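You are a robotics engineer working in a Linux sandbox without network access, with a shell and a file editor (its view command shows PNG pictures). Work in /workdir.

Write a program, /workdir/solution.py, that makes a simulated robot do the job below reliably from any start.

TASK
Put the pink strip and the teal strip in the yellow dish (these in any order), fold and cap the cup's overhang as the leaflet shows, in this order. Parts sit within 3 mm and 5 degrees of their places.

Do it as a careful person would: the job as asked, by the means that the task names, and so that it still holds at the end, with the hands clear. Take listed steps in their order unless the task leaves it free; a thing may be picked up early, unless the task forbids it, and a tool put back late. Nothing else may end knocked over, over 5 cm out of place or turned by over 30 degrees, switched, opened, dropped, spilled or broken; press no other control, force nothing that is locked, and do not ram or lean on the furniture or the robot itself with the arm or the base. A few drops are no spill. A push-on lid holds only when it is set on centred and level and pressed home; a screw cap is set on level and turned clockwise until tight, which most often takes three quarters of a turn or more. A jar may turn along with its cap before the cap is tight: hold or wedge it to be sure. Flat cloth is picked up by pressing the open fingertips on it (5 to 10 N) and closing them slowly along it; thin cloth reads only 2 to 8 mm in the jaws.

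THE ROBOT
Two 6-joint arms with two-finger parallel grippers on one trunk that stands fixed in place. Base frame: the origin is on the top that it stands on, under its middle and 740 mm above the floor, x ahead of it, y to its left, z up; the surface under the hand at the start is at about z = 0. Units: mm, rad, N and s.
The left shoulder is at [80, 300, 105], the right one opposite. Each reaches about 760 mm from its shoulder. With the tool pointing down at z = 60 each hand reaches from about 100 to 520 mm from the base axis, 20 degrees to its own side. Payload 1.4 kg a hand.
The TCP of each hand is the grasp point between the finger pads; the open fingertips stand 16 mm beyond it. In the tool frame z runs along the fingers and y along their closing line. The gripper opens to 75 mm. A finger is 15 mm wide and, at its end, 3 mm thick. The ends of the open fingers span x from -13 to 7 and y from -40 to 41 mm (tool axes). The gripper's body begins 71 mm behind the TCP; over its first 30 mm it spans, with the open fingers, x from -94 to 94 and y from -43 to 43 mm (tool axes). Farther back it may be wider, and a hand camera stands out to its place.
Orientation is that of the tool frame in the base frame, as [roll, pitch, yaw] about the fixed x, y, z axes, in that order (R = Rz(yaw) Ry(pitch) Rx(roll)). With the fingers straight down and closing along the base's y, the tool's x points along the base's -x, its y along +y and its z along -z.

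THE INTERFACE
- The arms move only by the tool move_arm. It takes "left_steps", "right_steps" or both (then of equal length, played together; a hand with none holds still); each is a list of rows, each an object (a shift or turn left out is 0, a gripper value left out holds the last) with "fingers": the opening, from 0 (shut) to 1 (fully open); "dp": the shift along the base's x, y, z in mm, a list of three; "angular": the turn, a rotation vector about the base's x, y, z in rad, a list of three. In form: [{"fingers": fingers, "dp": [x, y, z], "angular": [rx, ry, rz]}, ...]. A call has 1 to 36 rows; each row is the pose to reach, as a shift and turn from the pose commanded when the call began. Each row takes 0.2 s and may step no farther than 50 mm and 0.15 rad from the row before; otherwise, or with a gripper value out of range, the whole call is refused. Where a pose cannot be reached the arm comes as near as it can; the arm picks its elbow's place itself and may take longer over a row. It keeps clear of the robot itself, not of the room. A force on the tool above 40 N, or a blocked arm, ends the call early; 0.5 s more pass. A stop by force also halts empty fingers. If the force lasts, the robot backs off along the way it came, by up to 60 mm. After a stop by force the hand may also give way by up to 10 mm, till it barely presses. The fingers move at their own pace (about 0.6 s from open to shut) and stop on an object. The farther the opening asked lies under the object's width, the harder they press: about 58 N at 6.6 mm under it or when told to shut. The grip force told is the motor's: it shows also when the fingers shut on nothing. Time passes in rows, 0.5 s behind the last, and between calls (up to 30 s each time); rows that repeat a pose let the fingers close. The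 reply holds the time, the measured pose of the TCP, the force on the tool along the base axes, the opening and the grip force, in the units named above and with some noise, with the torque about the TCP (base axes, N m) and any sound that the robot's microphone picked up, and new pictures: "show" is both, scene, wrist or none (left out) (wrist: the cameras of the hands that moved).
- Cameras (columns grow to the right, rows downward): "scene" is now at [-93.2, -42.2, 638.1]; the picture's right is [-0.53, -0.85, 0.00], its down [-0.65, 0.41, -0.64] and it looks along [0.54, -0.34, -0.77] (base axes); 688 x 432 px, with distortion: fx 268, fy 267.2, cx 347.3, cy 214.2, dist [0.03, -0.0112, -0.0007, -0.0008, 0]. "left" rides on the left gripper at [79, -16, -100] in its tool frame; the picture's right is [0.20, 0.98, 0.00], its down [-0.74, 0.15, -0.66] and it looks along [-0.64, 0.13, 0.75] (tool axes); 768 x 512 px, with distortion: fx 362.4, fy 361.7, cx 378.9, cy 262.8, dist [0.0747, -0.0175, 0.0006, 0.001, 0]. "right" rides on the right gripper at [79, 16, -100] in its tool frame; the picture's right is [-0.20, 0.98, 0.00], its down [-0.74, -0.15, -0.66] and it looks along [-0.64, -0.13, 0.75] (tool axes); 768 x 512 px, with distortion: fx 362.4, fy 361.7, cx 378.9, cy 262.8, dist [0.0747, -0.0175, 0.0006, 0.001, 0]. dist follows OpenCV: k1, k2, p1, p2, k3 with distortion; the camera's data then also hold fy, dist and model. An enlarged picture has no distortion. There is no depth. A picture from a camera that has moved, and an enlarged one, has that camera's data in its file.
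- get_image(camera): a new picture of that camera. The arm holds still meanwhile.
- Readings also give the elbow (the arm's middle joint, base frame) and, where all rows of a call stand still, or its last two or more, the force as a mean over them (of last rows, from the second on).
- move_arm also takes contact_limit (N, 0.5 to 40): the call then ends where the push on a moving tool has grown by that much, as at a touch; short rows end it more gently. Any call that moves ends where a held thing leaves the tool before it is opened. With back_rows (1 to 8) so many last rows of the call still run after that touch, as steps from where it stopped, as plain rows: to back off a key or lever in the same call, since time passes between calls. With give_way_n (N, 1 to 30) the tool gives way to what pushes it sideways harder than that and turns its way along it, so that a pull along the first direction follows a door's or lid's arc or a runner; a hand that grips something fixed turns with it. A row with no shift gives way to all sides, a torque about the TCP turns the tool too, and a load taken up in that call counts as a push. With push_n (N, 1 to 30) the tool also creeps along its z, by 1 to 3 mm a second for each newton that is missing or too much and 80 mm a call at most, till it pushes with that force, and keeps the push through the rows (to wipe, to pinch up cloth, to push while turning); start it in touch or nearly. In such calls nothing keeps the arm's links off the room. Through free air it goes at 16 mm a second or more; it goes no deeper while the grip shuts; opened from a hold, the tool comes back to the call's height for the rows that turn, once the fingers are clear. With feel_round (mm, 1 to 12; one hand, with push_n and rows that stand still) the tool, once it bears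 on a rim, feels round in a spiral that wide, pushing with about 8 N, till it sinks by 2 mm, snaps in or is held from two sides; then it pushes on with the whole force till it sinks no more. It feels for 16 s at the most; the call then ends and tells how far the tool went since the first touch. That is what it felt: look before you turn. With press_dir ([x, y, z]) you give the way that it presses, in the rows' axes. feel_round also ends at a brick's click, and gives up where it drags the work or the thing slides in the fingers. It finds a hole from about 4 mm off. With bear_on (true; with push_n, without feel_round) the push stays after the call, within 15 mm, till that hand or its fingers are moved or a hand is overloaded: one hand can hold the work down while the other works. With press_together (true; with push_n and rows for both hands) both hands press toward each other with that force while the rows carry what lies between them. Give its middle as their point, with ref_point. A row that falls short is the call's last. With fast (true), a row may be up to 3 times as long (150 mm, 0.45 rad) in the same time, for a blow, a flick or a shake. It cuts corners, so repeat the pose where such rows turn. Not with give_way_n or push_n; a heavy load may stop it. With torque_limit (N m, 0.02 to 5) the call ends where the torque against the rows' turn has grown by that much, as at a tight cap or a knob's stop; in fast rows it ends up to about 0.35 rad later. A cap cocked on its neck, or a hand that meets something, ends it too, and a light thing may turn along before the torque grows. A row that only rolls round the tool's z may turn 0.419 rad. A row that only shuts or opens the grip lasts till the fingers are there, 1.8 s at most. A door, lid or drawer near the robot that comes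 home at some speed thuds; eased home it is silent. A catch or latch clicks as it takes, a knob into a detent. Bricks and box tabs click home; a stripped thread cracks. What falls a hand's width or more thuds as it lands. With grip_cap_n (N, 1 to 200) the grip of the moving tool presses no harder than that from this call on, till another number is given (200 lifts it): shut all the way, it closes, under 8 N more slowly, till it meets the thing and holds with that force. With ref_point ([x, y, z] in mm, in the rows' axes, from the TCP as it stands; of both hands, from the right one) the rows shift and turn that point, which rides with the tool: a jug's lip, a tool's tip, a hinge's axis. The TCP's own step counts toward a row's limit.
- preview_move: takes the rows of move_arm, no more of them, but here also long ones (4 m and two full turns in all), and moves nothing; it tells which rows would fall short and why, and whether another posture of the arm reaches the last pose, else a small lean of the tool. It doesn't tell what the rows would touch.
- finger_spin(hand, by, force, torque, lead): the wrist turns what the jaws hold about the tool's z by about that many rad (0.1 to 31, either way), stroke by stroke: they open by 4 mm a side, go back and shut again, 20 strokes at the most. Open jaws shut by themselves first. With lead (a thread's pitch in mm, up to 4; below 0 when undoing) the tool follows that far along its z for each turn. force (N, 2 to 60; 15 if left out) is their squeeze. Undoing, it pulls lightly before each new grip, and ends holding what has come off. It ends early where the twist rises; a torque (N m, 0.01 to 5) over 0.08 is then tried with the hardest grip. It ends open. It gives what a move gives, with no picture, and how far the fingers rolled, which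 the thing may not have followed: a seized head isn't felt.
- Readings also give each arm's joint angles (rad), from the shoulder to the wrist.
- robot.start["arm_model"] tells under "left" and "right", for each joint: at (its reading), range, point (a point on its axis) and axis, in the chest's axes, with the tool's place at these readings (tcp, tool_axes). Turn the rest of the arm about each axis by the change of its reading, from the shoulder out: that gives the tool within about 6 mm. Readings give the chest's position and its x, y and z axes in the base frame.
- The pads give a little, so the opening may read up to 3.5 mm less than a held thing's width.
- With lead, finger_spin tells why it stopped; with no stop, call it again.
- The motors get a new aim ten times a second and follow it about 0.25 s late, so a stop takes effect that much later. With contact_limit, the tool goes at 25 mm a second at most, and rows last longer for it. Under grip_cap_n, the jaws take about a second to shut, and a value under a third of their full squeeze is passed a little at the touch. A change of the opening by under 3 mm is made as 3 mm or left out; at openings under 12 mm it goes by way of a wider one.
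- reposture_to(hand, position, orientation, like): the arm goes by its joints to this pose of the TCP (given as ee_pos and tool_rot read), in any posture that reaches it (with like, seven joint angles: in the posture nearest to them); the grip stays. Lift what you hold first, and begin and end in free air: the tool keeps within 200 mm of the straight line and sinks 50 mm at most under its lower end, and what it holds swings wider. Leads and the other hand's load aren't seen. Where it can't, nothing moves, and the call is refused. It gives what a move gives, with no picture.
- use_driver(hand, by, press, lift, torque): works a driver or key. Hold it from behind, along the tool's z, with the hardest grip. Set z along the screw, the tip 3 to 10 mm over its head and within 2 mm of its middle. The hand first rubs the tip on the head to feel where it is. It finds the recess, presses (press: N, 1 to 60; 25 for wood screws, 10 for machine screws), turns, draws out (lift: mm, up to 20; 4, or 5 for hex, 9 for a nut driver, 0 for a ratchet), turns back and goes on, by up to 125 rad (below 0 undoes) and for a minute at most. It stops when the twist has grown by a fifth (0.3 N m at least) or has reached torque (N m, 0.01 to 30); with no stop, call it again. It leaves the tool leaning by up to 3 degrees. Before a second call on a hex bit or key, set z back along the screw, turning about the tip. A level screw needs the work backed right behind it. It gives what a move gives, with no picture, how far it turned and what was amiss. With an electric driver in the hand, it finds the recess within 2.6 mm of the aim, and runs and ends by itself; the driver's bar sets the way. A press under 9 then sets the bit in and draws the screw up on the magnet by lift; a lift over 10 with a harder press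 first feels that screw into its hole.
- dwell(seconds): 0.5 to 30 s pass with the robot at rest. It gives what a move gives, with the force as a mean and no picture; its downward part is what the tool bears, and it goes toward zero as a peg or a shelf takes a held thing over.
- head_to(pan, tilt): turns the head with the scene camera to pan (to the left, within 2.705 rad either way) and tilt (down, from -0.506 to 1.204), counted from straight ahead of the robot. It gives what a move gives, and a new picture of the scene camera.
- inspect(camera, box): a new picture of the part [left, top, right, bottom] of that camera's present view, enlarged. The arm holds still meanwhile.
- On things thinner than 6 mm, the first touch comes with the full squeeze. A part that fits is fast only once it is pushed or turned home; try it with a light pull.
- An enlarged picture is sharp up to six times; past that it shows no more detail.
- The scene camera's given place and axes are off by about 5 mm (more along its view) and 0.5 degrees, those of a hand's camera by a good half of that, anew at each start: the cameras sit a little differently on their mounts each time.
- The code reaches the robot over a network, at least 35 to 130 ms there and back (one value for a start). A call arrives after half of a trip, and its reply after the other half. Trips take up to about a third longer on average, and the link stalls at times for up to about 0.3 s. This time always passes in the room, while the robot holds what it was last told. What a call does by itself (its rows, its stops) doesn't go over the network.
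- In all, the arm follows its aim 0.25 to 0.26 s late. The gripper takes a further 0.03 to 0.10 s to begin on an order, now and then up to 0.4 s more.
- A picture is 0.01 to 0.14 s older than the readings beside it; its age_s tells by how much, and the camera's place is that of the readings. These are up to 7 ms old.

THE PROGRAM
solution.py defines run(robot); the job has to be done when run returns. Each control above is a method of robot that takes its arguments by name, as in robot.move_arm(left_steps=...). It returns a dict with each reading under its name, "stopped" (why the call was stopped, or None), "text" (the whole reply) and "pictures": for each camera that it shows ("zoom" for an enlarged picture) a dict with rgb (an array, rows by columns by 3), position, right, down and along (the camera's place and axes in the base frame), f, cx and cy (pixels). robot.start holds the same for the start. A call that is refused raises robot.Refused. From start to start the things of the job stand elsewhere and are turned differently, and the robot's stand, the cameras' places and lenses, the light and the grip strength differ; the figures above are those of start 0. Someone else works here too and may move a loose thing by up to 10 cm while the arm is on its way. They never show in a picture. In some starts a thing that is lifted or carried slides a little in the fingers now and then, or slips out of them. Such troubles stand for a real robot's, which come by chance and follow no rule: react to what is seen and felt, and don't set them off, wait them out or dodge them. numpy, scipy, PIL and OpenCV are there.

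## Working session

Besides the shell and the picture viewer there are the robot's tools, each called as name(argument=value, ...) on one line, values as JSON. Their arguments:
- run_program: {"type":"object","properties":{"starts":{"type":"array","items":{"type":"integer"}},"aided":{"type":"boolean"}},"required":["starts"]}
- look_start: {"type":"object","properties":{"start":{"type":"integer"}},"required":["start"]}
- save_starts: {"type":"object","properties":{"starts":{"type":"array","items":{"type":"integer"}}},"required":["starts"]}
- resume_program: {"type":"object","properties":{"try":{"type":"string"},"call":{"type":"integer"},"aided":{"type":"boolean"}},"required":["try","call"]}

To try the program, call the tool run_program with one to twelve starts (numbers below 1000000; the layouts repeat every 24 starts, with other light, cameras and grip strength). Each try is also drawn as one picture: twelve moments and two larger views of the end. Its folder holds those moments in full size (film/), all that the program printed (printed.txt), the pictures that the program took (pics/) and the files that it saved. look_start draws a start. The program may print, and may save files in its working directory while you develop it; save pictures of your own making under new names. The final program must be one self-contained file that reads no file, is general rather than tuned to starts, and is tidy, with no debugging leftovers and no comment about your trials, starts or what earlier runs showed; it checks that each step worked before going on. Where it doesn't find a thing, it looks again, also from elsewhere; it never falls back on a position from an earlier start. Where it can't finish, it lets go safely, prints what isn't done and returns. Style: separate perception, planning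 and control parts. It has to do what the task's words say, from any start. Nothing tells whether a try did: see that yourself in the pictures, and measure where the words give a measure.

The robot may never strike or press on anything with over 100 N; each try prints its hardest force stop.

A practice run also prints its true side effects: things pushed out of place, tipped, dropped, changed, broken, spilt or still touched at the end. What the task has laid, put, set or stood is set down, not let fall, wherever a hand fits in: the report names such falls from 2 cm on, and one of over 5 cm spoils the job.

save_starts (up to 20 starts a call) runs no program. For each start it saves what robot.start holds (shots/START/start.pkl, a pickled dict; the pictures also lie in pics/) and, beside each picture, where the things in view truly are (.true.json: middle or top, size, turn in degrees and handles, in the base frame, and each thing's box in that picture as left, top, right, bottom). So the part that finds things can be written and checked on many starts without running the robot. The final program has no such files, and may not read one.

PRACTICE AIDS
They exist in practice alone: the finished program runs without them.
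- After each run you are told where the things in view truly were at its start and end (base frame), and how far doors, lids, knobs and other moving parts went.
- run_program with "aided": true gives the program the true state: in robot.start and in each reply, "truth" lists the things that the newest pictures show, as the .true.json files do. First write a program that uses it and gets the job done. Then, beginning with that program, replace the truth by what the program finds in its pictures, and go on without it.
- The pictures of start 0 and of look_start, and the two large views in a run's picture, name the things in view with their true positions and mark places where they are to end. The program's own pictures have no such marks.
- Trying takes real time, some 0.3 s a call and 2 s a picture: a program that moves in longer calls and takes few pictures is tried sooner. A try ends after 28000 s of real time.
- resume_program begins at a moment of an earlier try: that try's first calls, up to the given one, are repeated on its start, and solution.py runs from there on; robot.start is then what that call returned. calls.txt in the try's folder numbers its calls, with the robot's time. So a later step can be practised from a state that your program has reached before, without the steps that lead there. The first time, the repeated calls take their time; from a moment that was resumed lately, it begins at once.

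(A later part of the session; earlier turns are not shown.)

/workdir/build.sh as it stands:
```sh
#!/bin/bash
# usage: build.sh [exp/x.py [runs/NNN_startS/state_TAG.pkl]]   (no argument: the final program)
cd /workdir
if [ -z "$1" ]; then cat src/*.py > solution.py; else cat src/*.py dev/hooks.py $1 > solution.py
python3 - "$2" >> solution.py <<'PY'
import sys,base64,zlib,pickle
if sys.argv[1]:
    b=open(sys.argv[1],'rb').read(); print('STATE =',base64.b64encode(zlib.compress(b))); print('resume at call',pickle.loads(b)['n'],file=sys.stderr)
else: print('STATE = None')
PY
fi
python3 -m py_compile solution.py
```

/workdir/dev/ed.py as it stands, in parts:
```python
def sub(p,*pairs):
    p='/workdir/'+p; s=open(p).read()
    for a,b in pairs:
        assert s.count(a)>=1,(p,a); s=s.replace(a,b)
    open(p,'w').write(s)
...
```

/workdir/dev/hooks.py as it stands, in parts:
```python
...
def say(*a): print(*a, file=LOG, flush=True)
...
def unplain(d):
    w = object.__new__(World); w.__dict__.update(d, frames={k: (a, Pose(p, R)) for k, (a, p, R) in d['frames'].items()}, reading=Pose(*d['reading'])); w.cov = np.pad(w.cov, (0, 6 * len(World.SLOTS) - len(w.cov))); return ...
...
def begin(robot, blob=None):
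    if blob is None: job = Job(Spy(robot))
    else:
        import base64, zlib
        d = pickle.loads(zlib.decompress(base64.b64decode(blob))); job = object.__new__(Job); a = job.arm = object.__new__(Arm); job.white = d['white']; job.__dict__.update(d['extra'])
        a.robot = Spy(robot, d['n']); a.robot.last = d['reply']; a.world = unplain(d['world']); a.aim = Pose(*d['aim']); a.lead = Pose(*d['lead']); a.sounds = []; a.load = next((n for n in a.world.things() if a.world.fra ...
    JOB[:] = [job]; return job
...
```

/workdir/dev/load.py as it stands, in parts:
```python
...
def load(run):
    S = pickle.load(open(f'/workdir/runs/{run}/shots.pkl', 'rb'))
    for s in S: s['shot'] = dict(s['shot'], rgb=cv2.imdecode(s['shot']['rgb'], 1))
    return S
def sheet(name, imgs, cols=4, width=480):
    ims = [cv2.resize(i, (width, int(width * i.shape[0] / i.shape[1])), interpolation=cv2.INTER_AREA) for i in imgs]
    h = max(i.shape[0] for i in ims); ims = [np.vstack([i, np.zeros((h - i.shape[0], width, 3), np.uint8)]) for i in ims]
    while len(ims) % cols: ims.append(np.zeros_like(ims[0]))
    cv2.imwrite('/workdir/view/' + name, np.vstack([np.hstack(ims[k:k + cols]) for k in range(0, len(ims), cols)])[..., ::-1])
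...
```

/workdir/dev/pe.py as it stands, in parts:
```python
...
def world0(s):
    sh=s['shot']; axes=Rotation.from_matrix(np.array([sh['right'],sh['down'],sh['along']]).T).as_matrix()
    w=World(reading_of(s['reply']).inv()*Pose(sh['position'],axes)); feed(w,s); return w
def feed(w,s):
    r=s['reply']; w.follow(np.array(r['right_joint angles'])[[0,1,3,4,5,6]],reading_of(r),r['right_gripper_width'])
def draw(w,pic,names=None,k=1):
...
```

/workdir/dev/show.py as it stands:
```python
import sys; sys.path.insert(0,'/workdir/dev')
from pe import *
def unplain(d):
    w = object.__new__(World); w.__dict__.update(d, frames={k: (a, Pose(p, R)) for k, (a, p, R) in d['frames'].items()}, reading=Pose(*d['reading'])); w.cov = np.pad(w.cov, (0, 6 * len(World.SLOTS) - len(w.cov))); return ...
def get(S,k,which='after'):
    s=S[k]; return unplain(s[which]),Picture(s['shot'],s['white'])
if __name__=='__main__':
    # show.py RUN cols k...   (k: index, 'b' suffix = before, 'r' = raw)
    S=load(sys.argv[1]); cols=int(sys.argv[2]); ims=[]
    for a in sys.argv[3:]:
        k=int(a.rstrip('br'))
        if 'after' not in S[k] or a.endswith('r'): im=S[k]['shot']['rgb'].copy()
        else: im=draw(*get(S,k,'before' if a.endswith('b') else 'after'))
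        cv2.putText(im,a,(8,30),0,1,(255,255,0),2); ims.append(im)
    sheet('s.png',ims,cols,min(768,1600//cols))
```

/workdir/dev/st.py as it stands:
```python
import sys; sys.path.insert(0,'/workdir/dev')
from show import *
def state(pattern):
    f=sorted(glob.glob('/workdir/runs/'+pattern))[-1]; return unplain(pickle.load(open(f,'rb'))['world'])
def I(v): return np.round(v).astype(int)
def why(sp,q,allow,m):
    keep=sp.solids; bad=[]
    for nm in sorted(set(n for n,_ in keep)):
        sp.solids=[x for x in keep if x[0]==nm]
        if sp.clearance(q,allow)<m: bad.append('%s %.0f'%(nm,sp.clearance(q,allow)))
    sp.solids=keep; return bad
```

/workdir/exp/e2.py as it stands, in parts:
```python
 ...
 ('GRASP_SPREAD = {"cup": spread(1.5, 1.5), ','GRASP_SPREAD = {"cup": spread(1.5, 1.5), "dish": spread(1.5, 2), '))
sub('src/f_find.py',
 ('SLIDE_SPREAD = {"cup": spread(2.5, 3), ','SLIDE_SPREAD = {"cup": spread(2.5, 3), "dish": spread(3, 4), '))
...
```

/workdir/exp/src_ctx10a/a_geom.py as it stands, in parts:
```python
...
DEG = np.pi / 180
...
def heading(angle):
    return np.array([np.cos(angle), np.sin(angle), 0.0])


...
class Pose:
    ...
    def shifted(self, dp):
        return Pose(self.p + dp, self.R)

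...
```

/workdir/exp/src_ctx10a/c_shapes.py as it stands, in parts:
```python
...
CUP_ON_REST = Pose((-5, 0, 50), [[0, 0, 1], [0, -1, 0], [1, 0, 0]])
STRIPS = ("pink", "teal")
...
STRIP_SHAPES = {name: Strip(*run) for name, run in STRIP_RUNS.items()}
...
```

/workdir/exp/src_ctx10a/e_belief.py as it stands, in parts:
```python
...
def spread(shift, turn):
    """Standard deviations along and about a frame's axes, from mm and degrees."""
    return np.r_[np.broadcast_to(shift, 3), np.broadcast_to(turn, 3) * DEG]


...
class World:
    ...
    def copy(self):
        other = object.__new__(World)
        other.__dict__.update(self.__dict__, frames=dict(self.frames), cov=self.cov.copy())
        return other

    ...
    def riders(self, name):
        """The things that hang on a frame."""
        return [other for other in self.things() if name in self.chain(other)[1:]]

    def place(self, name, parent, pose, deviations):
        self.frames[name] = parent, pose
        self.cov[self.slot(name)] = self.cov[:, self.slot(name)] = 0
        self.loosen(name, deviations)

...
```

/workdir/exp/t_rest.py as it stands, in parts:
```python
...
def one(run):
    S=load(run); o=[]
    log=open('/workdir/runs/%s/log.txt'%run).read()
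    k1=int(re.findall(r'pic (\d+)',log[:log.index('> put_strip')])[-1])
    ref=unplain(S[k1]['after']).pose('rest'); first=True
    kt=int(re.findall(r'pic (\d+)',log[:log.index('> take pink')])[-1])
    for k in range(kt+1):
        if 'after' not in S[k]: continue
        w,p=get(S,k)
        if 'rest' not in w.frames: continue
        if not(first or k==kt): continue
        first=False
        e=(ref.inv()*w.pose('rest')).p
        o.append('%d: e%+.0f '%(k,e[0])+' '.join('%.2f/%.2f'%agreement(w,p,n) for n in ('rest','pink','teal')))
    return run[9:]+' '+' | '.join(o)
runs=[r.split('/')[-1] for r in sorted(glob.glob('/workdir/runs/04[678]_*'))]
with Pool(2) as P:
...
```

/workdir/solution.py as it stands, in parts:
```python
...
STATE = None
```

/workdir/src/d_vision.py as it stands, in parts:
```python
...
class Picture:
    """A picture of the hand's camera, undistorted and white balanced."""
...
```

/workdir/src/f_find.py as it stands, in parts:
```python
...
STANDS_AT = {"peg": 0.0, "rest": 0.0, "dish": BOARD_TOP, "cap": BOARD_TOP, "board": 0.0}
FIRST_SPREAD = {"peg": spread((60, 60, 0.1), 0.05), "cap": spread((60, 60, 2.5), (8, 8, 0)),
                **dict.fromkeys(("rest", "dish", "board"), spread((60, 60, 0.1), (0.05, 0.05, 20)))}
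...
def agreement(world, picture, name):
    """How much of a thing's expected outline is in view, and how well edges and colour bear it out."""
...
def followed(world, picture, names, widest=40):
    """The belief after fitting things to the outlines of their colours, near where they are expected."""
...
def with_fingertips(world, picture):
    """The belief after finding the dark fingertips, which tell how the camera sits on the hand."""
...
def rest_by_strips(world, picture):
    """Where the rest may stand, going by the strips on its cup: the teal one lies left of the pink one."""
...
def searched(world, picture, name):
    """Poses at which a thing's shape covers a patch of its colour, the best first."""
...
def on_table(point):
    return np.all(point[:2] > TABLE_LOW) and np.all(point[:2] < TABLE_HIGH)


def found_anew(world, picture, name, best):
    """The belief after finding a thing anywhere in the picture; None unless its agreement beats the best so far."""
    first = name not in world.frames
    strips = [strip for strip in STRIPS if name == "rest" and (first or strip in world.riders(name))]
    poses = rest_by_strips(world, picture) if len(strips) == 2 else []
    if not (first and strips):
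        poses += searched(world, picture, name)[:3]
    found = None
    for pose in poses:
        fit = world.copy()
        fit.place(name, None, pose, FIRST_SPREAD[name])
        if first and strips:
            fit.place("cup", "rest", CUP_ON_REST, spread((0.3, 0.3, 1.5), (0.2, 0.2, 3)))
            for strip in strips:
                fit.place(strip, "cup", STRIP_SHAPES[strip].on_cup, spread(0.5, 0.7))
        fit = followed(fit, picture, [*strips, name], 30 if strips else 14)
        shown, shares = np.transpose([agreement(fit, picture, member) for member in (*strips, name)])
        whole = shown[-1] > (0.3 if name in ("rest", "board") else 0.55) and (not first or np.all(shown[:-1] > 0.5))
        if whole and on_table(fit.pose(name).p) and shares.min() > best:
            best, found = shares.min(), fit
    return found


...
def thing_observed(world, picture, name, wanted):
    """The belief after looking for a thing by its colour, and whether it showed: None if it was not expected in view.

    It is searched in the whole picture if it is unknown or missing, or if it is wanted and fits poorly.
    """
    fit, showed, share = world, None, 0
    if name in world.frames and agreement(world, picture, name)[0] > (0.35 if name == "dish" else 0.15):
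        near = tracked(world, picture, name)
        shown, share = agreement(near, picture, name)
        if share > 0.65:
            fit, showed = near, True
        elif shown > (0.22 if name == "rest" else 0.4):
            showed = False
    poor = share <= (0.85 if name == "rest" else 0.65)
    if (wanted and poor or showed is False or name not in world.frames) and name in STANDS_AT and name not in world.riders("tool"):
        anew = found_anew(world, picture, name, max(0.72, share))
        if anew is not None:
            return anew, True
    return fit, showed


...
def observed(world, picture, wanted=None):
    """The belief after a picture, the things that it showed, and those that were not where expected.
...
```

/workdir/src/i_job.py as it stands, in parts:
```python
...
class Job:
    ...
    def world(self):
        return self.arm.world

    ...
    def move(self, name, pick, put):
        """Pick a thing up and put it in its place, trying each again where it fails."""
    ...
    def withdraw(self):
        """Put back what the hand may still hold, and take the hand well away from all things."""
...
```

run_program(starts=[22,14,126,124,138], aided=true)

```text
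start 22: the program ran to its end; ended at 352 s after 151 calls; force stops 0; side effects: none; picture: runs/049_start22/film.png
truly, at the start (base frame, mm): pink strip middle [228.0, -192.0, 84.0], turned -20.0 degrees; dish top [724.0, -127.0, 12.0], turned -13.0 degrees; teal strip middle [243.0, -164.0, 82.0], turned 173.0 degrees; purple cup peg middle [483.0, -107.0, 91.0], turned -4.0 degrees; slim cup middle [229.0, -179.0, 50.0], turned -104.0 degrees; gold foot cap middle [698.0, -280.0, 14.0], turned 135.0 degrees; fifth vinyl tab middle [312.0, -209.0, 73.0], turned to -4.0 degrees (shut 90.0, open 0.0); sixth vinyl tab middle [309.0, -223.0, 60.0], turned to -4.0 degrees (shut 90.0, open 0.0); leaflet middle [409.0, 116.0, 133.0], turned -9.0 degrees; wooden cup rest middle [234.0, -180.0, 23.0], turned -14.0 degrees; small pine board middle [714.0, -172.0, 4.0], turned -13.0 degrees; yellow dish middle [724.0, -127.0, 23.0], turned -13.0 degrees
truly, at the end (base frame, mm): pink strip middle [720.0, -153.0, 15.0], turned -36.0 degrees; dish top [724.0, -127.0, 12.0], turned -13.0 degrees; teal strip middle [695.0, -132.0, 27.0], turned 127.0 degrees; purple cup peg middle [483.0, -108.0, 91.0], turned -3.0 degrees; slim cup middle [483.0, -107.0, 113.0], turned -66.0 degrees; gold foot cap middle [483.0, -107.0, 195.0], turned 158.0 degrees; leaflet middle [409.0, 116.0, 133.0], turned -9.0 degrees; wooden cup rest middle [234.0, -181.0, 23.0], turned -14.0 degrees
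truly, parts that move: fifth vinyl tab turns from 90 (shut) to 0 (open) degrees: -4 at the start, -4 to 90 on the way, 90 at the end; sixth vinyl tab turns from 90 (shut) to 0 (open) degrees: -4 at the start, -4 to 90 on the way, 90 at the end; fourth vinyl tab turns from 90 (shut) to 0 (open) degrees: -4 at the start, -4 to 90 on the way, 90 at the end; third vinyl tab turns from 90 (shut) to 0 (open) degrees: -4 at the start, -4 to 90 on the way, 90 at the end; seventh vinyl tab turns from 90 (shut) to 0 (open) degrees: -4 at the start, -4 to 90 on the way, 90 at the end; second vinyl tab turns from 90 (shut) to 0 (open) degrees: -4 at the start, -4 to 90 on the way, 90 at the end; eighth vinyl tab turns from 90 (shut) to 0 (open) degrees: -4 at the start, -4 to 90 on the way, 90 at the end; first vinyl tab turns from 90 (shut) to 0 (open) degrees: -4 at the start, -4 to 90 on the way, 90 at the end
done

start 14: the program ran to its end; ended at 348 s after 150 calls; force stops 0; side effects: none; picture: runs/049_start14/film.png
truly, at the start (base frame, mm): pink strip middle [206.0, -190.0, 84.0], turned -19.0 degrees; dish top [750.0, -134.0, 12.0], turned -22.0 degrees; teal strip middle [220.0, -162.0, 82.0], turned 175.0 degrees; purple cup peg middle [470.0, -142.0, 91.0], turned -60.0 degrees; slim cup middle [206.0, -177.0, 50.0], turned -102.0 degrees; gold foot cap middle [650.0, -227.0, 14.0], turned -7.0 degrees; fifth vinyl tab middle [290.0, -205.0, 73.0], turned to -4.0 degrees (shut 90.0, open 0.0); fourth vinyl tab middle [294.0, -186.0, 73.0], turned to -4.0 degrees (shut 90.0, open 0.0); leaflet middle [508.0, 162.0, 133.0], turned 8.0 degrees; wooden cup rest middle [211.0, -178.0, 23.0], turned -12.0 degrees; small pine board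 middle [733.0, -176.0, 4.0], turned -22.0 degrees; yellow dish middle [750.0, -134.0, 23.0], turned -22.0 degrees
truly, at the end (base frame, mm): pink strip middle [741.0, -173.0, 15.0], turned -29.0 degrees; dish top [750.0, -134.0, 12.0], turned -22.0 degrees; teal strip middle [733.0, -119.0, 25.0], turned 114.0 degrees; purple cup peg middle [470.0, -142.0, 91.0], turned -60.0 degrees; slim cup middle [470.0, -142.0, 113.0], turned -69.0 degrees; gold foot cap middle [470.0, -142.0, 195.0], turned 6.0 degrees; leaflet middle [508.0, 162.0, 133.0], turned 8.0 degrees; wooden cup rest middle [211.0, -178.0, 23.0], turned -12.0 degrees
truly, parts that move: fifth vinyl tab turns from 90 (shut) to 0 (open) degrees: -4 at the start, -4 to 90 on the way, 90 at the end; fourth vinyl tab turns from 90 (shut) to 0 (open) degrees: -4 at the start, -4 to 90 on the way, 90 at the end; third vinyl tab turns from 90 (shut) to 0 (open) degrees: -4 at the start, -4 to 90 on the way, 90 at the end; sixth vinyl tab turns from 90 (shut) to 0 (open) degrees: -4 at the start, -4 to 90 on the way, 90 at the end; seventh vinyl tab turns from 90 (shut) to 0 (open) degrees: -4 at the start, -4 to 90 on the way, 90 at the end; eighth vinyl tab turns from 90 (shut) to 0 (open) degrees: -4 at the start, -4 to 90 on the way, 90 at the end; first vinyl tab turns from 90 (shut) to 0 (open) degrees: -4 at the start, -4 to 90 on the way, 90 at the end; second vinyl tab turns from 90 (shut) to 0 (open) degrees: -4 at the start, -4 to 90 on the way, 90 at the end
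done

start 126: the program ran to its end; ended at 422 s after 192 calls; force stops 0; side effects: none; picture: runs/049_start126/film.png
truly, at the start (base frame, mm): pink strip middle [226.0, -161.0, 84.0], turned -17.0 degrees; dish top [700.0, -131.0, 12.0], turned 4.0 degrees; teal strip middle [239.0, -132.0, 82.0], turned 176.0 degrees; purple cup peg middle [490.0, -149.0, 91.0], turned -178.0 degrees; slim cup middle [226.0, -148.0, 50.0], turned -101.0 degrees; gold foot cap middle [640.0, -290.0, 14.0], turned -32.0 degrees; sixth vinyl tab middle [308.0, -187.0, 60.0], turned to -4.0 degrees (shut 90.0, open 0.0); fifth vinyl tab middle [310.0, -174.0, 73.0], turned to -4.0 degrees (shut 90.0, open 0.0); fourth vinyl tab middle [314.0, -155.0, 73.0], turned to -4.0 degrees (shut 90.0, open 0.0); wooden cup rest middle [231.0, -149.0, 23.0], turned -11.0 degrees; leaflet middle [537.0, 171.0, 133.0], turned -19.0 degrees; small pine board middle [703.0, -176.0, 4.0], turned 4.0 degrees; yellow dish middle [700.0, -131.0, 23.0], turned 4.0 degrees
truly, at the end (base frame, mm): pink strip middle [707.0, -138.0, 15.0], turned -32.0 degrees; dish top [700.0, -130.0, 12.0], turned 4.0 degrees; teal strip middle [683.0, -130.0, 26.0], turned 40.0 degrees; purple cup peg middle [490.0, -149.0, 91.0], turned -178.0 degrees; slim cup middle [491.0, -149.0, 113.0], turned -68.0 degrees; gold foot cap middle [491.0, -149.0, 195.0], turned -12.0 degrees; leaflet middle [537.0, 171.0, 133.0], turned -19.0 degrees; wooden cup rest middle [232.0, -149.0, 23.0], turned -11.0 degrees
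truly, parts that move: sixth vinyl tab turns from 90 (shut) to 0 (open) degrees: -4 at the start, -4 to 90 on the way, 90 at the end; fifth vinyl tab turns from 90 (shut) to 0 (open) degrees: -4 at the start, -9.5 to 90 on the way, 90 at the end; fourth vinyl tab turns from 90 (shut) to 0 (open) degrees: -4 at the start, -4 to 90 on the way, 90 at the end; third vinyl tab turns from 90 (shut) to 0 (open) degrees: -4 at the start, -4 to 90 on the way, 90 at the end; seventh vinyl tab turns from 90 (shut) to 0 (open) degrees: -4 at the start, -4 to 90 on the way, 90 at the end; second vinyl tab turns from 90 (shut) to 0 (open) degrees: -4 at the start, -4 to 90 on the way, 90 at the end; first vinyl tab turns from 90 (shut) to 0 (open) degrees: -4 at the start, -4 to 90 on the way, 90 at the end; eighth vinyl tab turns from 90 (shut) to 0 (open) degrees: -4 at the start, -4 to 90 on the way, 90 at the end
done

start 124: the program ran to its end; ended at 407 s after 173 calls; force stops 0; side effects: none; picture: runs/049_start124/film.png
truly, at the start (base frame, mm): pink strip middle [262.0, -187.0, 84.0], turned 0.0 degrees; teal strip middle [266.0, -155.0, 82.0], turned -167.0 degrees; purple cup peg middle [507.0, -92.0, 91.0], turned 6.0 degrees; slim cup middle [258.0, -174.0, 50.0], turned -84.0 degrees; gold foot cap middle [734.0, -290.0, 14.0], turned -45.0 degrees; fifth vinyl tab middle [346.0, -174.0, 73.0], turned to -4.0 degrees (shut 90.0, open 0.0); fourth vinyl tab middle [344.0, -155.0, 73.0], turned to -4.0 degrees (shut 90.0, open 0.0); leaflet middle [447.0, 119.0, 133.0], turned -3.0 degrees; wooden cup rest middle [263.0, -174.0, 23.0], turned 6.0 degrees; small pine board middle [753.0, -182.0, 4.0], turned 5.0 degrees; yellow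 dish middle [748.0, -136.0, 23.0], turned 5.0 degrees
truly, at the end (base frame, mm): pink strip middle [732.0, -149.0, 15.0], turned -35.0 degrees; dish top [748.0, -136.0, 12.0], turned 5.0 degrees; teal strip middle [711.0, -144.0, 25.0], turned 129.0 degrees; purple cup peg middle [507.0, -92.0, 91.0], turned 6.0 degrees; slim cup middle [507.0, -92.0, 113.0], turned -63.0 degrees; gold foot cap middle [507.0, -92.0, 195.0], turned -25.0 degrees; leaflet middle [447.0, 119.0, 133.0], turned -3.0 degrees; wooden cup rest middle [263.0, -174.0, 23.0], turned 6.0 degrees
truly, parts that move: fifth vinyl tab turns from 90 (shut) to 0 (open) degrees: -4 at the start, -4 to 90 on the way, 89.5 at the end; fourth vinyl tab turns from 90 (shut) to 0 (open) degrees: -4 at the start, -4 to 90 on the way, 89.6 at the end; sixth vinyl tab turns from 90 (shut) to 0 (open) degrees: -4 at the start, -4 to 90 on the way, 90 at the end; third vinyl tab turns from 90 (shut) to 0 (open) degrees: -4 at the start, -4 to 90 on the way, 90 at the end; seventh vinyl tab turns from 90 (shut) to 0 (open) degrees: -4 at the start, -4 to 90 on the way, 90 at the end; eighth vinyl tab turns from 90 (shut) to 0 (open) degrees: -4 at the start, -4 to 90 on the way, 90 at the end; second vinyl tab turns from 90 (shut) to 0 (open) degrees: -4 at the start, -4 to 90 on the way, 90 at the end; first vinyl tab turns from 90 (shut) to 0 (open) degrees: -4 at the start, -4 to 90 on the way, 90 at the end
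done

start 138: the program ran to its end; ended at 348 s after 149 calls; force stops 0; side effects: none; picture: runs/049_start138/film.png
truly, at the start (base frame, mm): pink strip middle [240.0, -224.0, 84.0], turned -15.0 degrees; dish top [660.0, -110.0, 12.0], turned 98.0 degrees; teal strip middle [252.0, -194.0, 82.0], turned 178.0 degrees; purple cup peg middle [474.0, -175.0, 91.0], turned -46.0 degrees; slim cup middle [239.0, -210.0, 50.0], turned -98.0 degrees; gold foot cap middle [606.0, -292.0, 11.0], turned 98.0 degrees; fourth vinyl tab middle [327.0, -214.0, 73.0], turned to -4.0 degrees (shut 90.0, open 0.0); wooden cup rest middle [244.0, -211.0, 23.0], turned -8.0 degrees; leaflet middle [535.0, 121.0, 133.0], turned 1.0 degrees; yellow dish middle [660.0, -110.0, 23.0], turned 98.0 degrees; small pine board middle [690.0, -162.0, 4.0], turned 0.0 degrees
truly, at the end (base frame, mm): pink strip middle [662.0, -127.0, 15.0], turned -57.0 degrees; dish top [660.0, -110.0, 12.0], turned 98.0 degrees; teal strip middle [662.0, -123.0, 27.0], turned 66.0 degrees; purple cup peg middle [474.0, -175.0, 91.0], turned -46.0 degrees; slim cup middle [475.0, -175.0, 113.0], turned -74.0 degrees; gold foot cap middle [475.0, -175.0, 195.0], turned 103.0 degrees; leaflet middle [535.0, 121.0, 133.0], turned 1.0 degrees; wooden cup rest middle [244.0, -211.0, 23.0], turned -8.0 degrees; yellow dish middle [660.0, -110.0, 23.0], turned 98.0 degrees
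truly, parts that move: fourth vinyl tab turns from 90 (shut) to 0 (open) degrees: -4 at the start, -4 to 90 on the way, 90 at the end; fifth vinyl tab turns from 90 (shut) to 0 (open) degrees: -4 at the start, -4 to 90 on the way, 90 at the end; third vinyl tab turns from 90 (shut) to 0 (open) degrees: -4 at the start, -4 to 90 on the way, 90 at the end; sixth vinyl tab turns from 90 (shut) to 0 (open) degrees: -4 at the start, -4 to 90 on the way, 90 at the end; seventh vinyl tab turns from 90 (shut) to 0 (open) degrees: -4 at the start, -4 to 90 on the way, 90 at the end; second vinyl tab turns from 90 (shut) to 0 (open) degrees: -4 at the start, -4 to 90 on the way, 90 at the end; first vinyl tab turns from 90 (shut) to 0 (open) degrees: -4 at the start, -4 to 90 on the way, 90 at the end; eighth vinyl tab turns from 90 (shut) to 0 (open) degrees: -4 at the start, -4 to 90 on the way, 90 at the end
done
```

```bash
cd /workdir && cat > dev/summ.py <<'EOF'
import glob,re,sys
for f in sorted(glob.glob('/workdir/runs/%s*/log.txt'%sys.argv[1])):
    t=open(f).read(); o=[]; cur=''
    for l in t.splitlines():
        m=re.match(r' *< (\w+) False',l)
        if m and m.group(1) not in('take','pick_strip','pick_cap','pick_cup'): o.append(m.group(1)+'!')
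        m=re.match(r' *> (search|check_cup|recover|rake_cap|examine cap 280) ?(\w*)',l)
        if m and m.group(2)!='peg': o.append((m.group(1)+m.group(2)).replace('examine cap 280','rk'))
        m=re.match(r' *pic (\d+).*MISSED (.*)',l)
        if m: o.append('M%s%s'%(m.group(1),re.sub("[{}', ]",'',m.group(2))))
        if l.startswith(('GIVEUP','Traceback','INJECT')): o.append(l[:60])
        if 'stopped' in l.lower() or 'out of reach' in l: o.append('STOP')
    print(f.split('/')[-2][4:],len(re.findall('> search peg',t)),' '.join(o)[:330])
EOF
python dev/summ.py 049; sed -n '/> put_cap/,$p' runs/049_start126/log.txt | grep "pic\|> p\|< \|heard" | cut -c1-130 | head -30
```

```text
start124 6 M17teal rake_cap rk rk
start126 5 M3pink M7teal M8teal M9teal STOP M37cap fold_tab! fold_tab! fold_tab! fold_tab! press_cap! put_cap!
start138 5 M5teal M16teal STOP
start14 5 STOP M36cap
start22 5 STOP
 > put_cap cap
    pic 56 #152 cap(0.0,0.1)[-20.   4.  -1.] cup(2.2,0.7)[-19.   2.   1.] 
    pic 57 #154 cap(0.0,0.0)[-20.   4.  -2.] cup(0.6,0.3)[-19.   2.   1.] 
    pic 58 #158 cap(0.0,0.1)[-21.   3.  -2.] cup(1.3,0.4)[-19.   2.   1.] 
  > press_cap
    pic 59 #163 cap(3.9,9.1)[-20.   4.  -1.] dish(4.8,0.8)[-22.   0.] cup(3.5,0.8)[-19.   2.   1.] 
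  < press_cap False
 < put_cap False
CHECKPOINT pick_cap_cap_163 163
 > pick_cap cap
    pic 60 #165 cap(1.7,0.5)[-20.   4.  -1.] dish(3.6,0.4)[-22.   0.] rest(2.6,0.5)[-20.   4.] 
    pic 61 #167 cap(1.6,0.5)[-19.   4.  -1.] dish(3.3,0.6)[-22.   0.] cup(2.2,0.6)[-19.   2.   1.] 
    pic 62 #169 cap(0.4,0.1)[-19.   4.  -2.] dish(0.6,0.1)[-22.   0.] cup(0.4,0.1)[-19.   2.   1.] 
    pic 63 #171 cap(1.3,0.3)[-19.   4.  -2.] dish(2.4,0.2)[-22.   0.] cup(1.6,0.3)[-19.   2.   1.] 
    pic 64 #173 cap(0.8,0.4)[-19.   4.  -2.] cup(1.0,0.4)[-19.   2.   1.] 
    pic 65 #176 cap(1.4,0.2)[-19.   4.  -1.] cup(1.0,0.2)[-19.   2.   1.] 
 > put_cap cap
    pic 66 #178 cap(0.1,0.1)[-20.   3.  -1.] cup(1.7,0.4)[-19.   2.   1.] 
    pic 67 #180 cap(0.1,0.0)[-20.   4.  -1.] cup(0.8,0.3)[-19.   2.   1.] 
    pic 68 #182 cap(6.0,10.3)[-18.   4.  -8.] cup(0.4,0.1)[-19.   2.   1.] 
  > press_cap
    pic 69 #187 cap(2.1,0.7)[-20.   4.  -1.] dish(4.0,0.5)[-22.   0.] cup(2.5,0.5)[-19.   2.   1.] 
      #189 t416 r24 p [ 488.4 -141.   232.2] w 0.0/29 F [-2. -2. -2.] off [ 0.5 -0.6  0.6] dq [-1 -1  0 -1 -2  0] | heard: snap
    pic 70 #192 cap(2.1,0.6)[-19.   3.   0.] dish(3.9,0.6) rest(2.4,0.6)[-20.   4.] 
```

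```bash
cd /workdir && export PYTHONPATH=$PYTHONPATH:dev && grep -ih "stopped\|out of reach" runs/049_*/log.txt | cut -c1-20,100-260; grep "pic" runs/049_start126/log.txt | head -12 | cut -c1-190; python - <<'EOF'
from st import *
for run in ('049_start126','047_start126','049_start22'):
    S=load(run)
    for k in (1,3,6,len(S)-1):
        w=unplain(S[k]['after']); print(run,k,'off',np.round(w.offsets/DEG,1),'sd',np.round(np.sqrt(np.diag(w.cov)[:6])/DEG,1),'cam',np.round(w.frames['camera'][1].p,1))
EOF
```

```text
      #93 t202 r25 p-34 -32  86  -6   1] | stopped in row 22 (right hand): the force on the tool changed by as much as was asked; the commanded pose now lies on the row's line, as f
      #91 t208 r25 p-10  -2   0   1  -2] | stopped in row 25 (right hand): the force on the tool changed by as much as was asked; the commanded pose now lies on the row's line, as f
      #91 t209 r25 p-24 -17  57   2  -4] | stopped in row 24 (right hand): the force on the tool changed by as much as was asked; the commanded pose now lies on the row's line, as f
      #91 t210 r25 p-16  -8  22  -1   1] | stopped in row 24 (right hand): the force on the tool changed by as much as was asked; the commanded pose now lies on the row's line, as f
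    pic 0 #0 cap(new)[-2. 13.  0.] 
    pic 1 #4 cap(18.9,1.5)[-14.  14.   2.] peg(new)[-16.   9.] dish(new)[-16.  17.] 
    pic 2 #7 peg(9.3,1.8)[-12.   6.] dish(10.4,1.0)[-11.   8.] rest(new)[12.  1.] pink(new) teal(new) 
    pic 3 #9 cap(18.9,2.2)[-13. -17.   2.] peg(15.8,1.3)[ -3. -11.] dish(22.4,2.0) rest(21.6,1.9)[-5. -2.] teal(18.5,2.7) MISSED {'pink'}
    pic 4 #11 cap(28.9,1.7)[-23.  -4.   5.] peg(23.3,1.4)[-18.  -5.] dish(29.6,2.2)[-18.  -8.] 
CHECKPOINT pick_strip_pink_11 11
 > pick_strip pink
    pic 5 #14 dish(15.1,1.3)[-22.  -5.] rest(9.2,0.9)[-11.  -1.] pink(9.9,1.8) teal(10.8,2.1) peg(new)[-23.  -3.] 
    pic 6 #16 rest(11.7,1.1)[-25.   1.] pink(12.8,1.1) peg(7.1,1.0)[-24.  -3.] 
    pic 7 #18 rest(4.0,0.6)[-22.   2.] cup(4.3,0.7)[-17.   0.  -0.] pink(4.0,0.8) peg(4.8,0.7)[-22.  -3.] MISSED {'teal'}
    pic 8 #20 rest(0.9,0.2)[-22.   1.] cup(1.0,0.2)[-17.   0.  -0.] pink(1.0,0.3) peg(1.4,0.2)[-21.  -4.] MISSED {'teal'}
    pic 9 #22 rest(1.2,0.3)[-22.   1.] cup(0.9,0.3)[-17.   0.  -0.] pink(0.7,0.4) peg(1.5,0.3)[-21.  -4.] MISSED {'teal'}
049_start126 1 off [ 0.   0.1  0.3  3.  -1.3  1.5] sd [nan 0.8 0.9 0.6 0.8 1.5] cam [  82.    16.4 -102. ]
049_start126 3 off [ 0.  -0.3  0.9  2.6 -0.1  3.7] sd [nan 0.4 0.4 0.4 0.4 0.5] cam [  82.    16.5 -102. ]
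049_start126 6 off [ 0.  -1.8  1.8  3.8 -0.4  3. ] sd [nan 0.3 0.3 0.3 0.3 0.4] cam [  82.4   16.2 -101.7]
049_start126 70 off [ 0.  -0.5  0.7  4.2 -0.   2.9] sd [nan 0.1 0.1 0.1 0.1 0.2] cam [  82.7   15.6 -101.4]
047_start126 1 off [ 0.   0.2  0.3  3.1 -1.4  1.4] sd [nan 0.8 0.9 0.6 0.8 1.5] cam [  82.    16.3 -102. ]
047_start126 3 off [-0.  -0.1  1.   2.1  0.   3.7] sd [nan 0.3 0.4 0.3 0.4 0.5] cam [  81.6   16.6 -102.3]
047_start126 6 off [-0.  -0.3  0.8  3.3 -0.4  2.7] sd [nan 0.2 0.3 0.2 0.3 0.3] cam [  82.4   15.9 -101.7]
047_start126 63 off [-0.   0.1 -0.2  4.4 -0.5  2.8] sd [nan 0.1 0.1 0.1 0.1 0.2] cam [  82.    15.8 -102. ]
049_start22 1 off [-0.  -0.6 -0.4  0.1 -0.8  1.6] sd [nan 0.9 1.  1.  1.  1.7] cam [  79.    19.1 -100.6]
049_start22 3 off [-0.   0.  -0.3 -1.1  0.4  3.2] sd [nan 0.7 0.7 0.4 0.5 0.7] cam [  79.    19.1 -100.6]
049_start22 6 off [-0.   0.3 -0.7 -0.8  0.4  2.5] sd [nan 0.3 0.3 0.2 0.3 0.4] cam [  78.7   19.  -100.9]
049_start22 56 off [-0.  -0.1 -0.6 -0.6  0.4  2.4] sd [nan 0.1 0.2 0.1 0.1 0.2] cam [  78.4   19.1 -101. ]<stdin>:5: RuntimeWarning: invalid value encountered in sqrt
```

```bash
cd /workdir && export PYTHONPATH=$PYTHONPATH:dev && python - <<'EOF'
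from st import *
S=load('049_start126')
w,p=get(S,2,'before')
for n in ('peg','dish'): w,_=thing_observed(w,p,n,False)
ims=[draw(*get(S,2))]
for pose in rest_by_strips(w,p)+searched(w,p,'rest')[:2]:
    fit=w.copy(); fit.place('rest',None,pose,FIRST_SPREAD['rest']); fit.place("cup", "rest", CUP_ON_REST, spread((0.3, 0.3, 1.5), (0.2, 0.2, 3)))
    for s in STRIPS: fit.place(s, "cup", STRIP_SHAPES[s].on_cup, spread(0.5, 0.7))
    fit=followed(fit,p,[*STRIPS,'rest'],30)
    print(I(pose.p),I(fit.pose('rest').p),' '.join('%.2f/%.2f'%agreement(fit,p,n) for n in ('rest','pink','teal')))
ims.append(draw(fit,p))
sheet('s.png',ims,2,750)
EOF
```

```text
[ 234 -145    0] [ 218 -143    0] 0.32/1.00 0.45/1.00 0.40/1.00
[ 220 -142    0] [ 218 -143    0] 0.32/1.00 0.45/1.00 0.39/1.00
[ 249 -149    0] [ 244 -148    0] 0.41/0.76 0.66/0.98 0.57/0.87
[ 205 -138    0] [ 209 -142    0] 0.30/0.81 0.43/1.00 0.38/1.00
[ 263 -152    0] [ 258 -150    0] 0.46/0.68 0.84/0.90 0.68/0.73
[ 191 -134    0] [ 206 -141    0] 0.29/0.87 0.39/0.99 0.34/0.96
[ 689 -252    0] [ 699 -227    0] 0.05/1.00 1.00/0.00 0.94/0.00
[ 689 -252    0] [ 699 -227    0] 0.05/1.00 1.00/0.00 0.94/0.00
```

View /workdir/view/s.png

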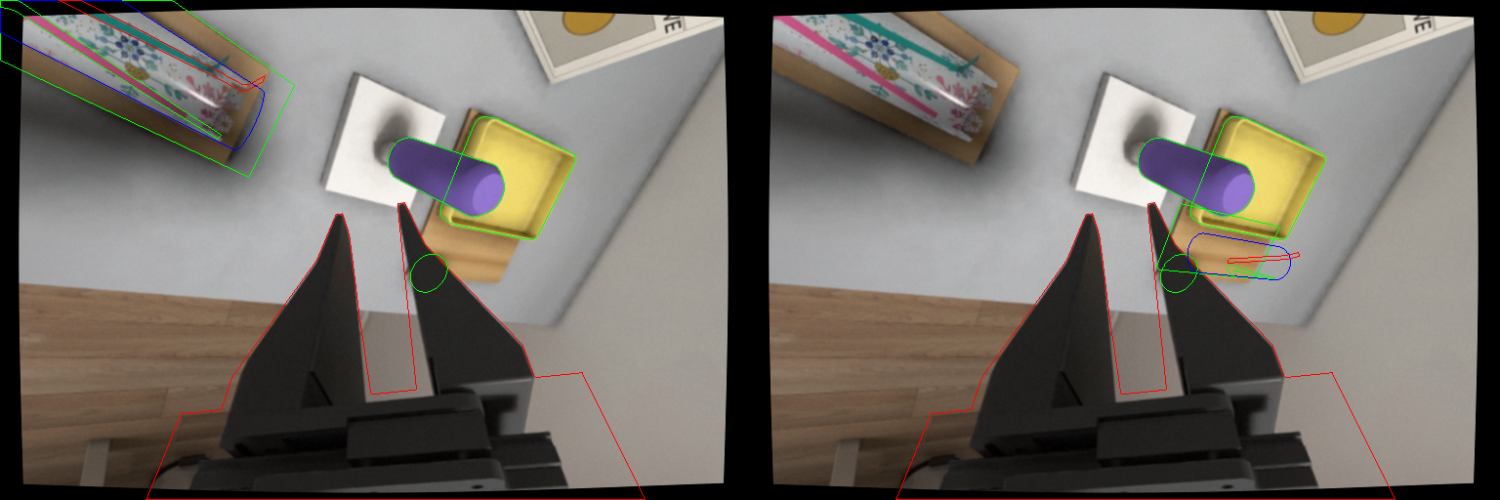

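```bash
cd /workdir && export PYTHONPATH=$PYTHONPATH:dev && python - <<'EOF'
from ed import *
sub('src/f_find.py',('''        if whole and on_table(fit.pose(name).p) and shares.min() > best:
            best, found = shares.min(), fit
''','''        if whole and on_table(fit.pose(name).p) and shares[-1] > best and np.all(shares[shown > 0.5] > 0.7):
            best, found = shares[-1], fit
'''),('''    poor = share <= (0.85 if name == "rest" else 0.65)
    if (wanted and poor or showed is False or name not in world.frames) and name in STANDS_AT and name not in world.riders("tool"):
        anew = found_anew(world, picture, name, max(0.72, share))
''','''    good = 0.85 if name == "rest" else 0.72  # the rest's long sides also agree when it is shifted along them
    sought = wanted and share < good or showed is False or name not in world.frames
    if sought and name in STANDS_AT and name not in world.riders("tool"):
        anew = found_anew(world, picture, name, good)
'''))
EOF
cat > exp/t_survey.py <<'EOF'
from st import *
import re
from multiprocessing import Pool
def one(run):
    S=load(run); log=open('/workdir/runs/%s/log.txt'%run).read()
    kt=int(re.findall(r'pic (\d+)',log[:log.index('> pick_strip')])[-1])
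    w=world0(S[0]); white=S[0]['white']; first={}
    for k in range(kt+1):
        feed(w,S[k]); p=Picture(S[k]['shot'],white)
        if k<2: w=with_fingertips(w,p)
        w,seen,missed=observed(w,p)
        for n in seen: first.setdefault(n,k)
    ref=unplain(S[min(len(S)-1,kt+6)]['after'])
    if 'rest' not in w.frames: return run[9:]+':NONE'
    return run[9:]+':%d%s'%(first['rest'],I((w.pose('rest').p-w.pose('dish').p-ref.pose('rest').p+ref.pose('dish').p)[:2]))
runs=[r.split('/')[-1] for r in sorted(glob.glob('/workdir/runs/04[678]_*'))]
with Pool(2) as P: print(' '.join(P.map(one,runs)))
EOF
time OMP_NUM_THREADS=1 python exp/t_survey.py
cat > exp/inject.py <<'EOF'
INJ = {}
_go = Job.go
def go(self, *a, **k):
    INJ['n'] = INJ.get('n', 0) + 1
    for when, name, d in INJ['plan']:
        step = INJ.get('step'); INJ.setdefault('cnt', {}); 
        if when == (step, INJ['cnt'].get(step, 0)) and name in self.world.frames and self.world.frames[name][0] is None:
            r = _go(self, *a, **k)
            self.world.frames[name] = None, self.world.frames[name][1].shifted(d); say('INJECT', name, when, d[:2].round())
            INJ['cnt'][step] = INJ['cnt'].get(step, 0) + 1
            return r
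    INJ['cnt'][step] = INJ['cnt'].get(step, 0) + 1
    return _go(self, *a, **k)
Job.go = go
def staged(name):
    f = getattr(Job, name)
    def g(s, *a):
        INJ['step'] = name + ''.join(a); return f(s, *a)
    setattr(Job, name, g)
for _n in ('pick_strip', 'put_strip', 'pick_cup', 'put_cup', 'fold_tabs', 'pick_cap', 'put_cap'): staged(_n)
@guarded
def run(robot):
    job = begin(robot, STATE)
    rnd = np.random.default_rng(int(abs(np.sum(robot.start['right_contact_force']) * 1000 + np.sum(robot.start['right_ee_pos']) * 10)) + SEED)
    def d(): return rnd.uniform(15, 100) * heading(rnd.uniform(0, 7))
    def pick(*o): return o[rnd.integers(len(o))]
    INJ['plan'] = [(pick(('pick_strippink', 2), ('pick_strippink', 3), ('pick_stripteal', 2), ('pick_stripteal', 3), ('pick_cupcup', 3), ('pick_cupcup', 4), ('put_stripteal', 1)), 'rest', d()),
                   (pick(('put_strippink', 2), ('put_strippink', 3), ('put_stripteal', 2), ('put_stripteal', 3)), 'dish', d()),
                   (pick(('pick_capcap', 0), ('pick_capcap', 1)), 'cap', d()),
                   (pick(('put_cupcup', 0), ('fold_tabs', 0), ('put_capcap', 0), ('pick_capcap', 0)), 'peg', d())]
    steps = [job.survey, *[lambda n=n: job.move(n, job.pick_strip, job.put_strip) for n in STRIPS], lambda: job.move("cup", job.pick_cup, job.put_cup), job.fold_tabs, lambda: job.move("cap", job.pick_cap, job.put_cap)]
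    try:
        for s in steps: s()
    finally: job.withdraw()
    say('DONE'); print('done')
SEED = 0
EOF
```

```text
104:2[0 0] 105:3[1 2] 107:2[-2 10] 108:2[-1  0] 109:2[0 3] 111:2[1 2] 113:NONE 114:2[ 0 -2] 115:2[-1  3] 99:2[0 4] 120:2[ 0 -2] 121:2[0 3] 122:2[ 0 -1] 124:2[-1  8] 125:2[-2  2] 126:3[1 4] 127:2[ 0 -3] 132:2[ 1 -4] 137:NONE 138:2[ 1 -4] 10:3[0 2] 12:2[ 1 -2] 14:2[23  0] 16:2[0 0] 21:2[0 9] 22:2[-1  6] 23:2[-1 10] 4:2[-1 11]
real	1m17.908s
user	2m27.827s
sys	0m3.025s
```

```bash
cd /workdir && export PYTHONPATH=$PYTHONPATH:dev && python - <<'EOF'
from st import *
S=load('048_start14'); w=world0(S[0]); white=S[0]['white']
for k in range(5):
    feed(w,S[k]); p=Picture(S[k]['shot'],white)
    if k<2: w=with_fingertips(w,p)
    w,seen,missed=observed(w,p,'rest' if k==4 else None)
    if 'rest' in w.frames: print(k,seen,missed,I(w.pose('rest').p),I(w.pose('dish').p),' '.join('%.2f/%.2f'%agreement(w,p,n) for n in ('rest','pink','teal')))
import re
s=open('exp/inject.py').read()
s='''INJ = {'cnt': {}}
_look = Job.look
def look(self, *a):
    r = _look(self, *a); step = INJ.get('step'); n = INJ['cnt'].get(step, 0); INJ['cnt'][step] = n + 1
    for when, name, d in INJ.get('plan', ()):
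        if when == (step, n) and name in self.world.frames and self.world.frames[name][0] is None:
            self.world.frames[name] = None, self.world.frames[name][1].shifted(d); say('INJECT', name, step[:9], n, d[:2].round())
    return r
Job.look = look
'''+s[s.index('def staged'):]
a=s.index("    INJ['plan']"); b=s.index("    steps = ")
s=s[:a]+'''    INJ['plan'] = [(pick(('pick_strippink', 0), ('pick_stripteal', 0), ('put_strippink', 1), ('pick_cupcup', 0), ('pick_strippink', 1), ('pick_cupcup', 1)), 'rest', d()),
                   (pick(('put_strippink', 0), ('put_strippink', 1), ('put_stripteal', 0), ('put_stripteal', 1)), 'dish', d()),
                   (pick(('pick_capcap', 0), ('fold_tabs', 7)), 'cap', d()),
                   (pick(('pick_cupcup', 2), ('fold_tabs', 2), ('pick_capcap', 3), ('pick_stripteal', 2)), 'peg', d())]
'''+s[b:]
open('exp/inject.py','w').write(s)
EOF
./build.sh exp/inject.py
```

```text
2 {'pink', 'dish', 'cap', 'peg', 'teal', 'rest'} set() [ 237 -181    0] [ 759 -139    8] 0.38/0.87 0.53/0.98 0.69/0.97
3 {'peg', 'dish', 'cap'} set() [ 236 -182    0] [ 754 -134    8] 0.00/0.00 0.00/0.00 0.00/0.00
4 {'pink', 'dish', 'cap', 'peg', 'teal', 'rest'} set() [ 211 -179    0] [ 752 -134    8] 0.48/0.88 0.78/0.92 0.35/0.93
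```

```bash
cd /workdir && export PYTHONPATH=$PYTHONPATH:dev && python - <<'EOF'
from ed import *
sub('src/f_find.py',('''        if whole and on_table(fit.pose(name).p) and shares[-1] > best and np.all(shares[shown > 0.5] > 0.7):
            best, found = shares[-1], fit
''','''        if shown[-1] > 0.25 and on_table(fit.pose(name).p) and shares[-1] > best and np.all(shares[shown > 0.5] > 0.7):
            best, found = shares[-1] + 0.01, fit if whole else None
'''),('''None unless its agreement beats the best so far."""''','''None unless most of it shows and agrees better than best."""'''))
EOF
OMP_NUM_THREADS=1 python exp/t_survey.py; ./build.sh exp/inject.py
```

```text
104:2[0 0] 105:3[1 2] 107:2[-2 10] 108:2[-1  0] 109:2[0 3] 111:2[1 2] 113:NONE 114:2[ 0 -2] 115:2[-1  3] 99:2[0 4] 120:2[ 0 -2] 121:2[0 2] 122:2[ 0 -1] 124:2[-1  8] 125:2[-2  2] 126:3[1 4] 127:2[ 0 -3] 132:2[ 1 -4] 137:NONE 138:2[ 1 -4] 10:3[0 2] 12:2[ 1 -3] 14:NONE 16:2[0 0] 21:2[0 9] 22:2[-1  6] 23:2[-1 10] 4:2[-1 11]
```

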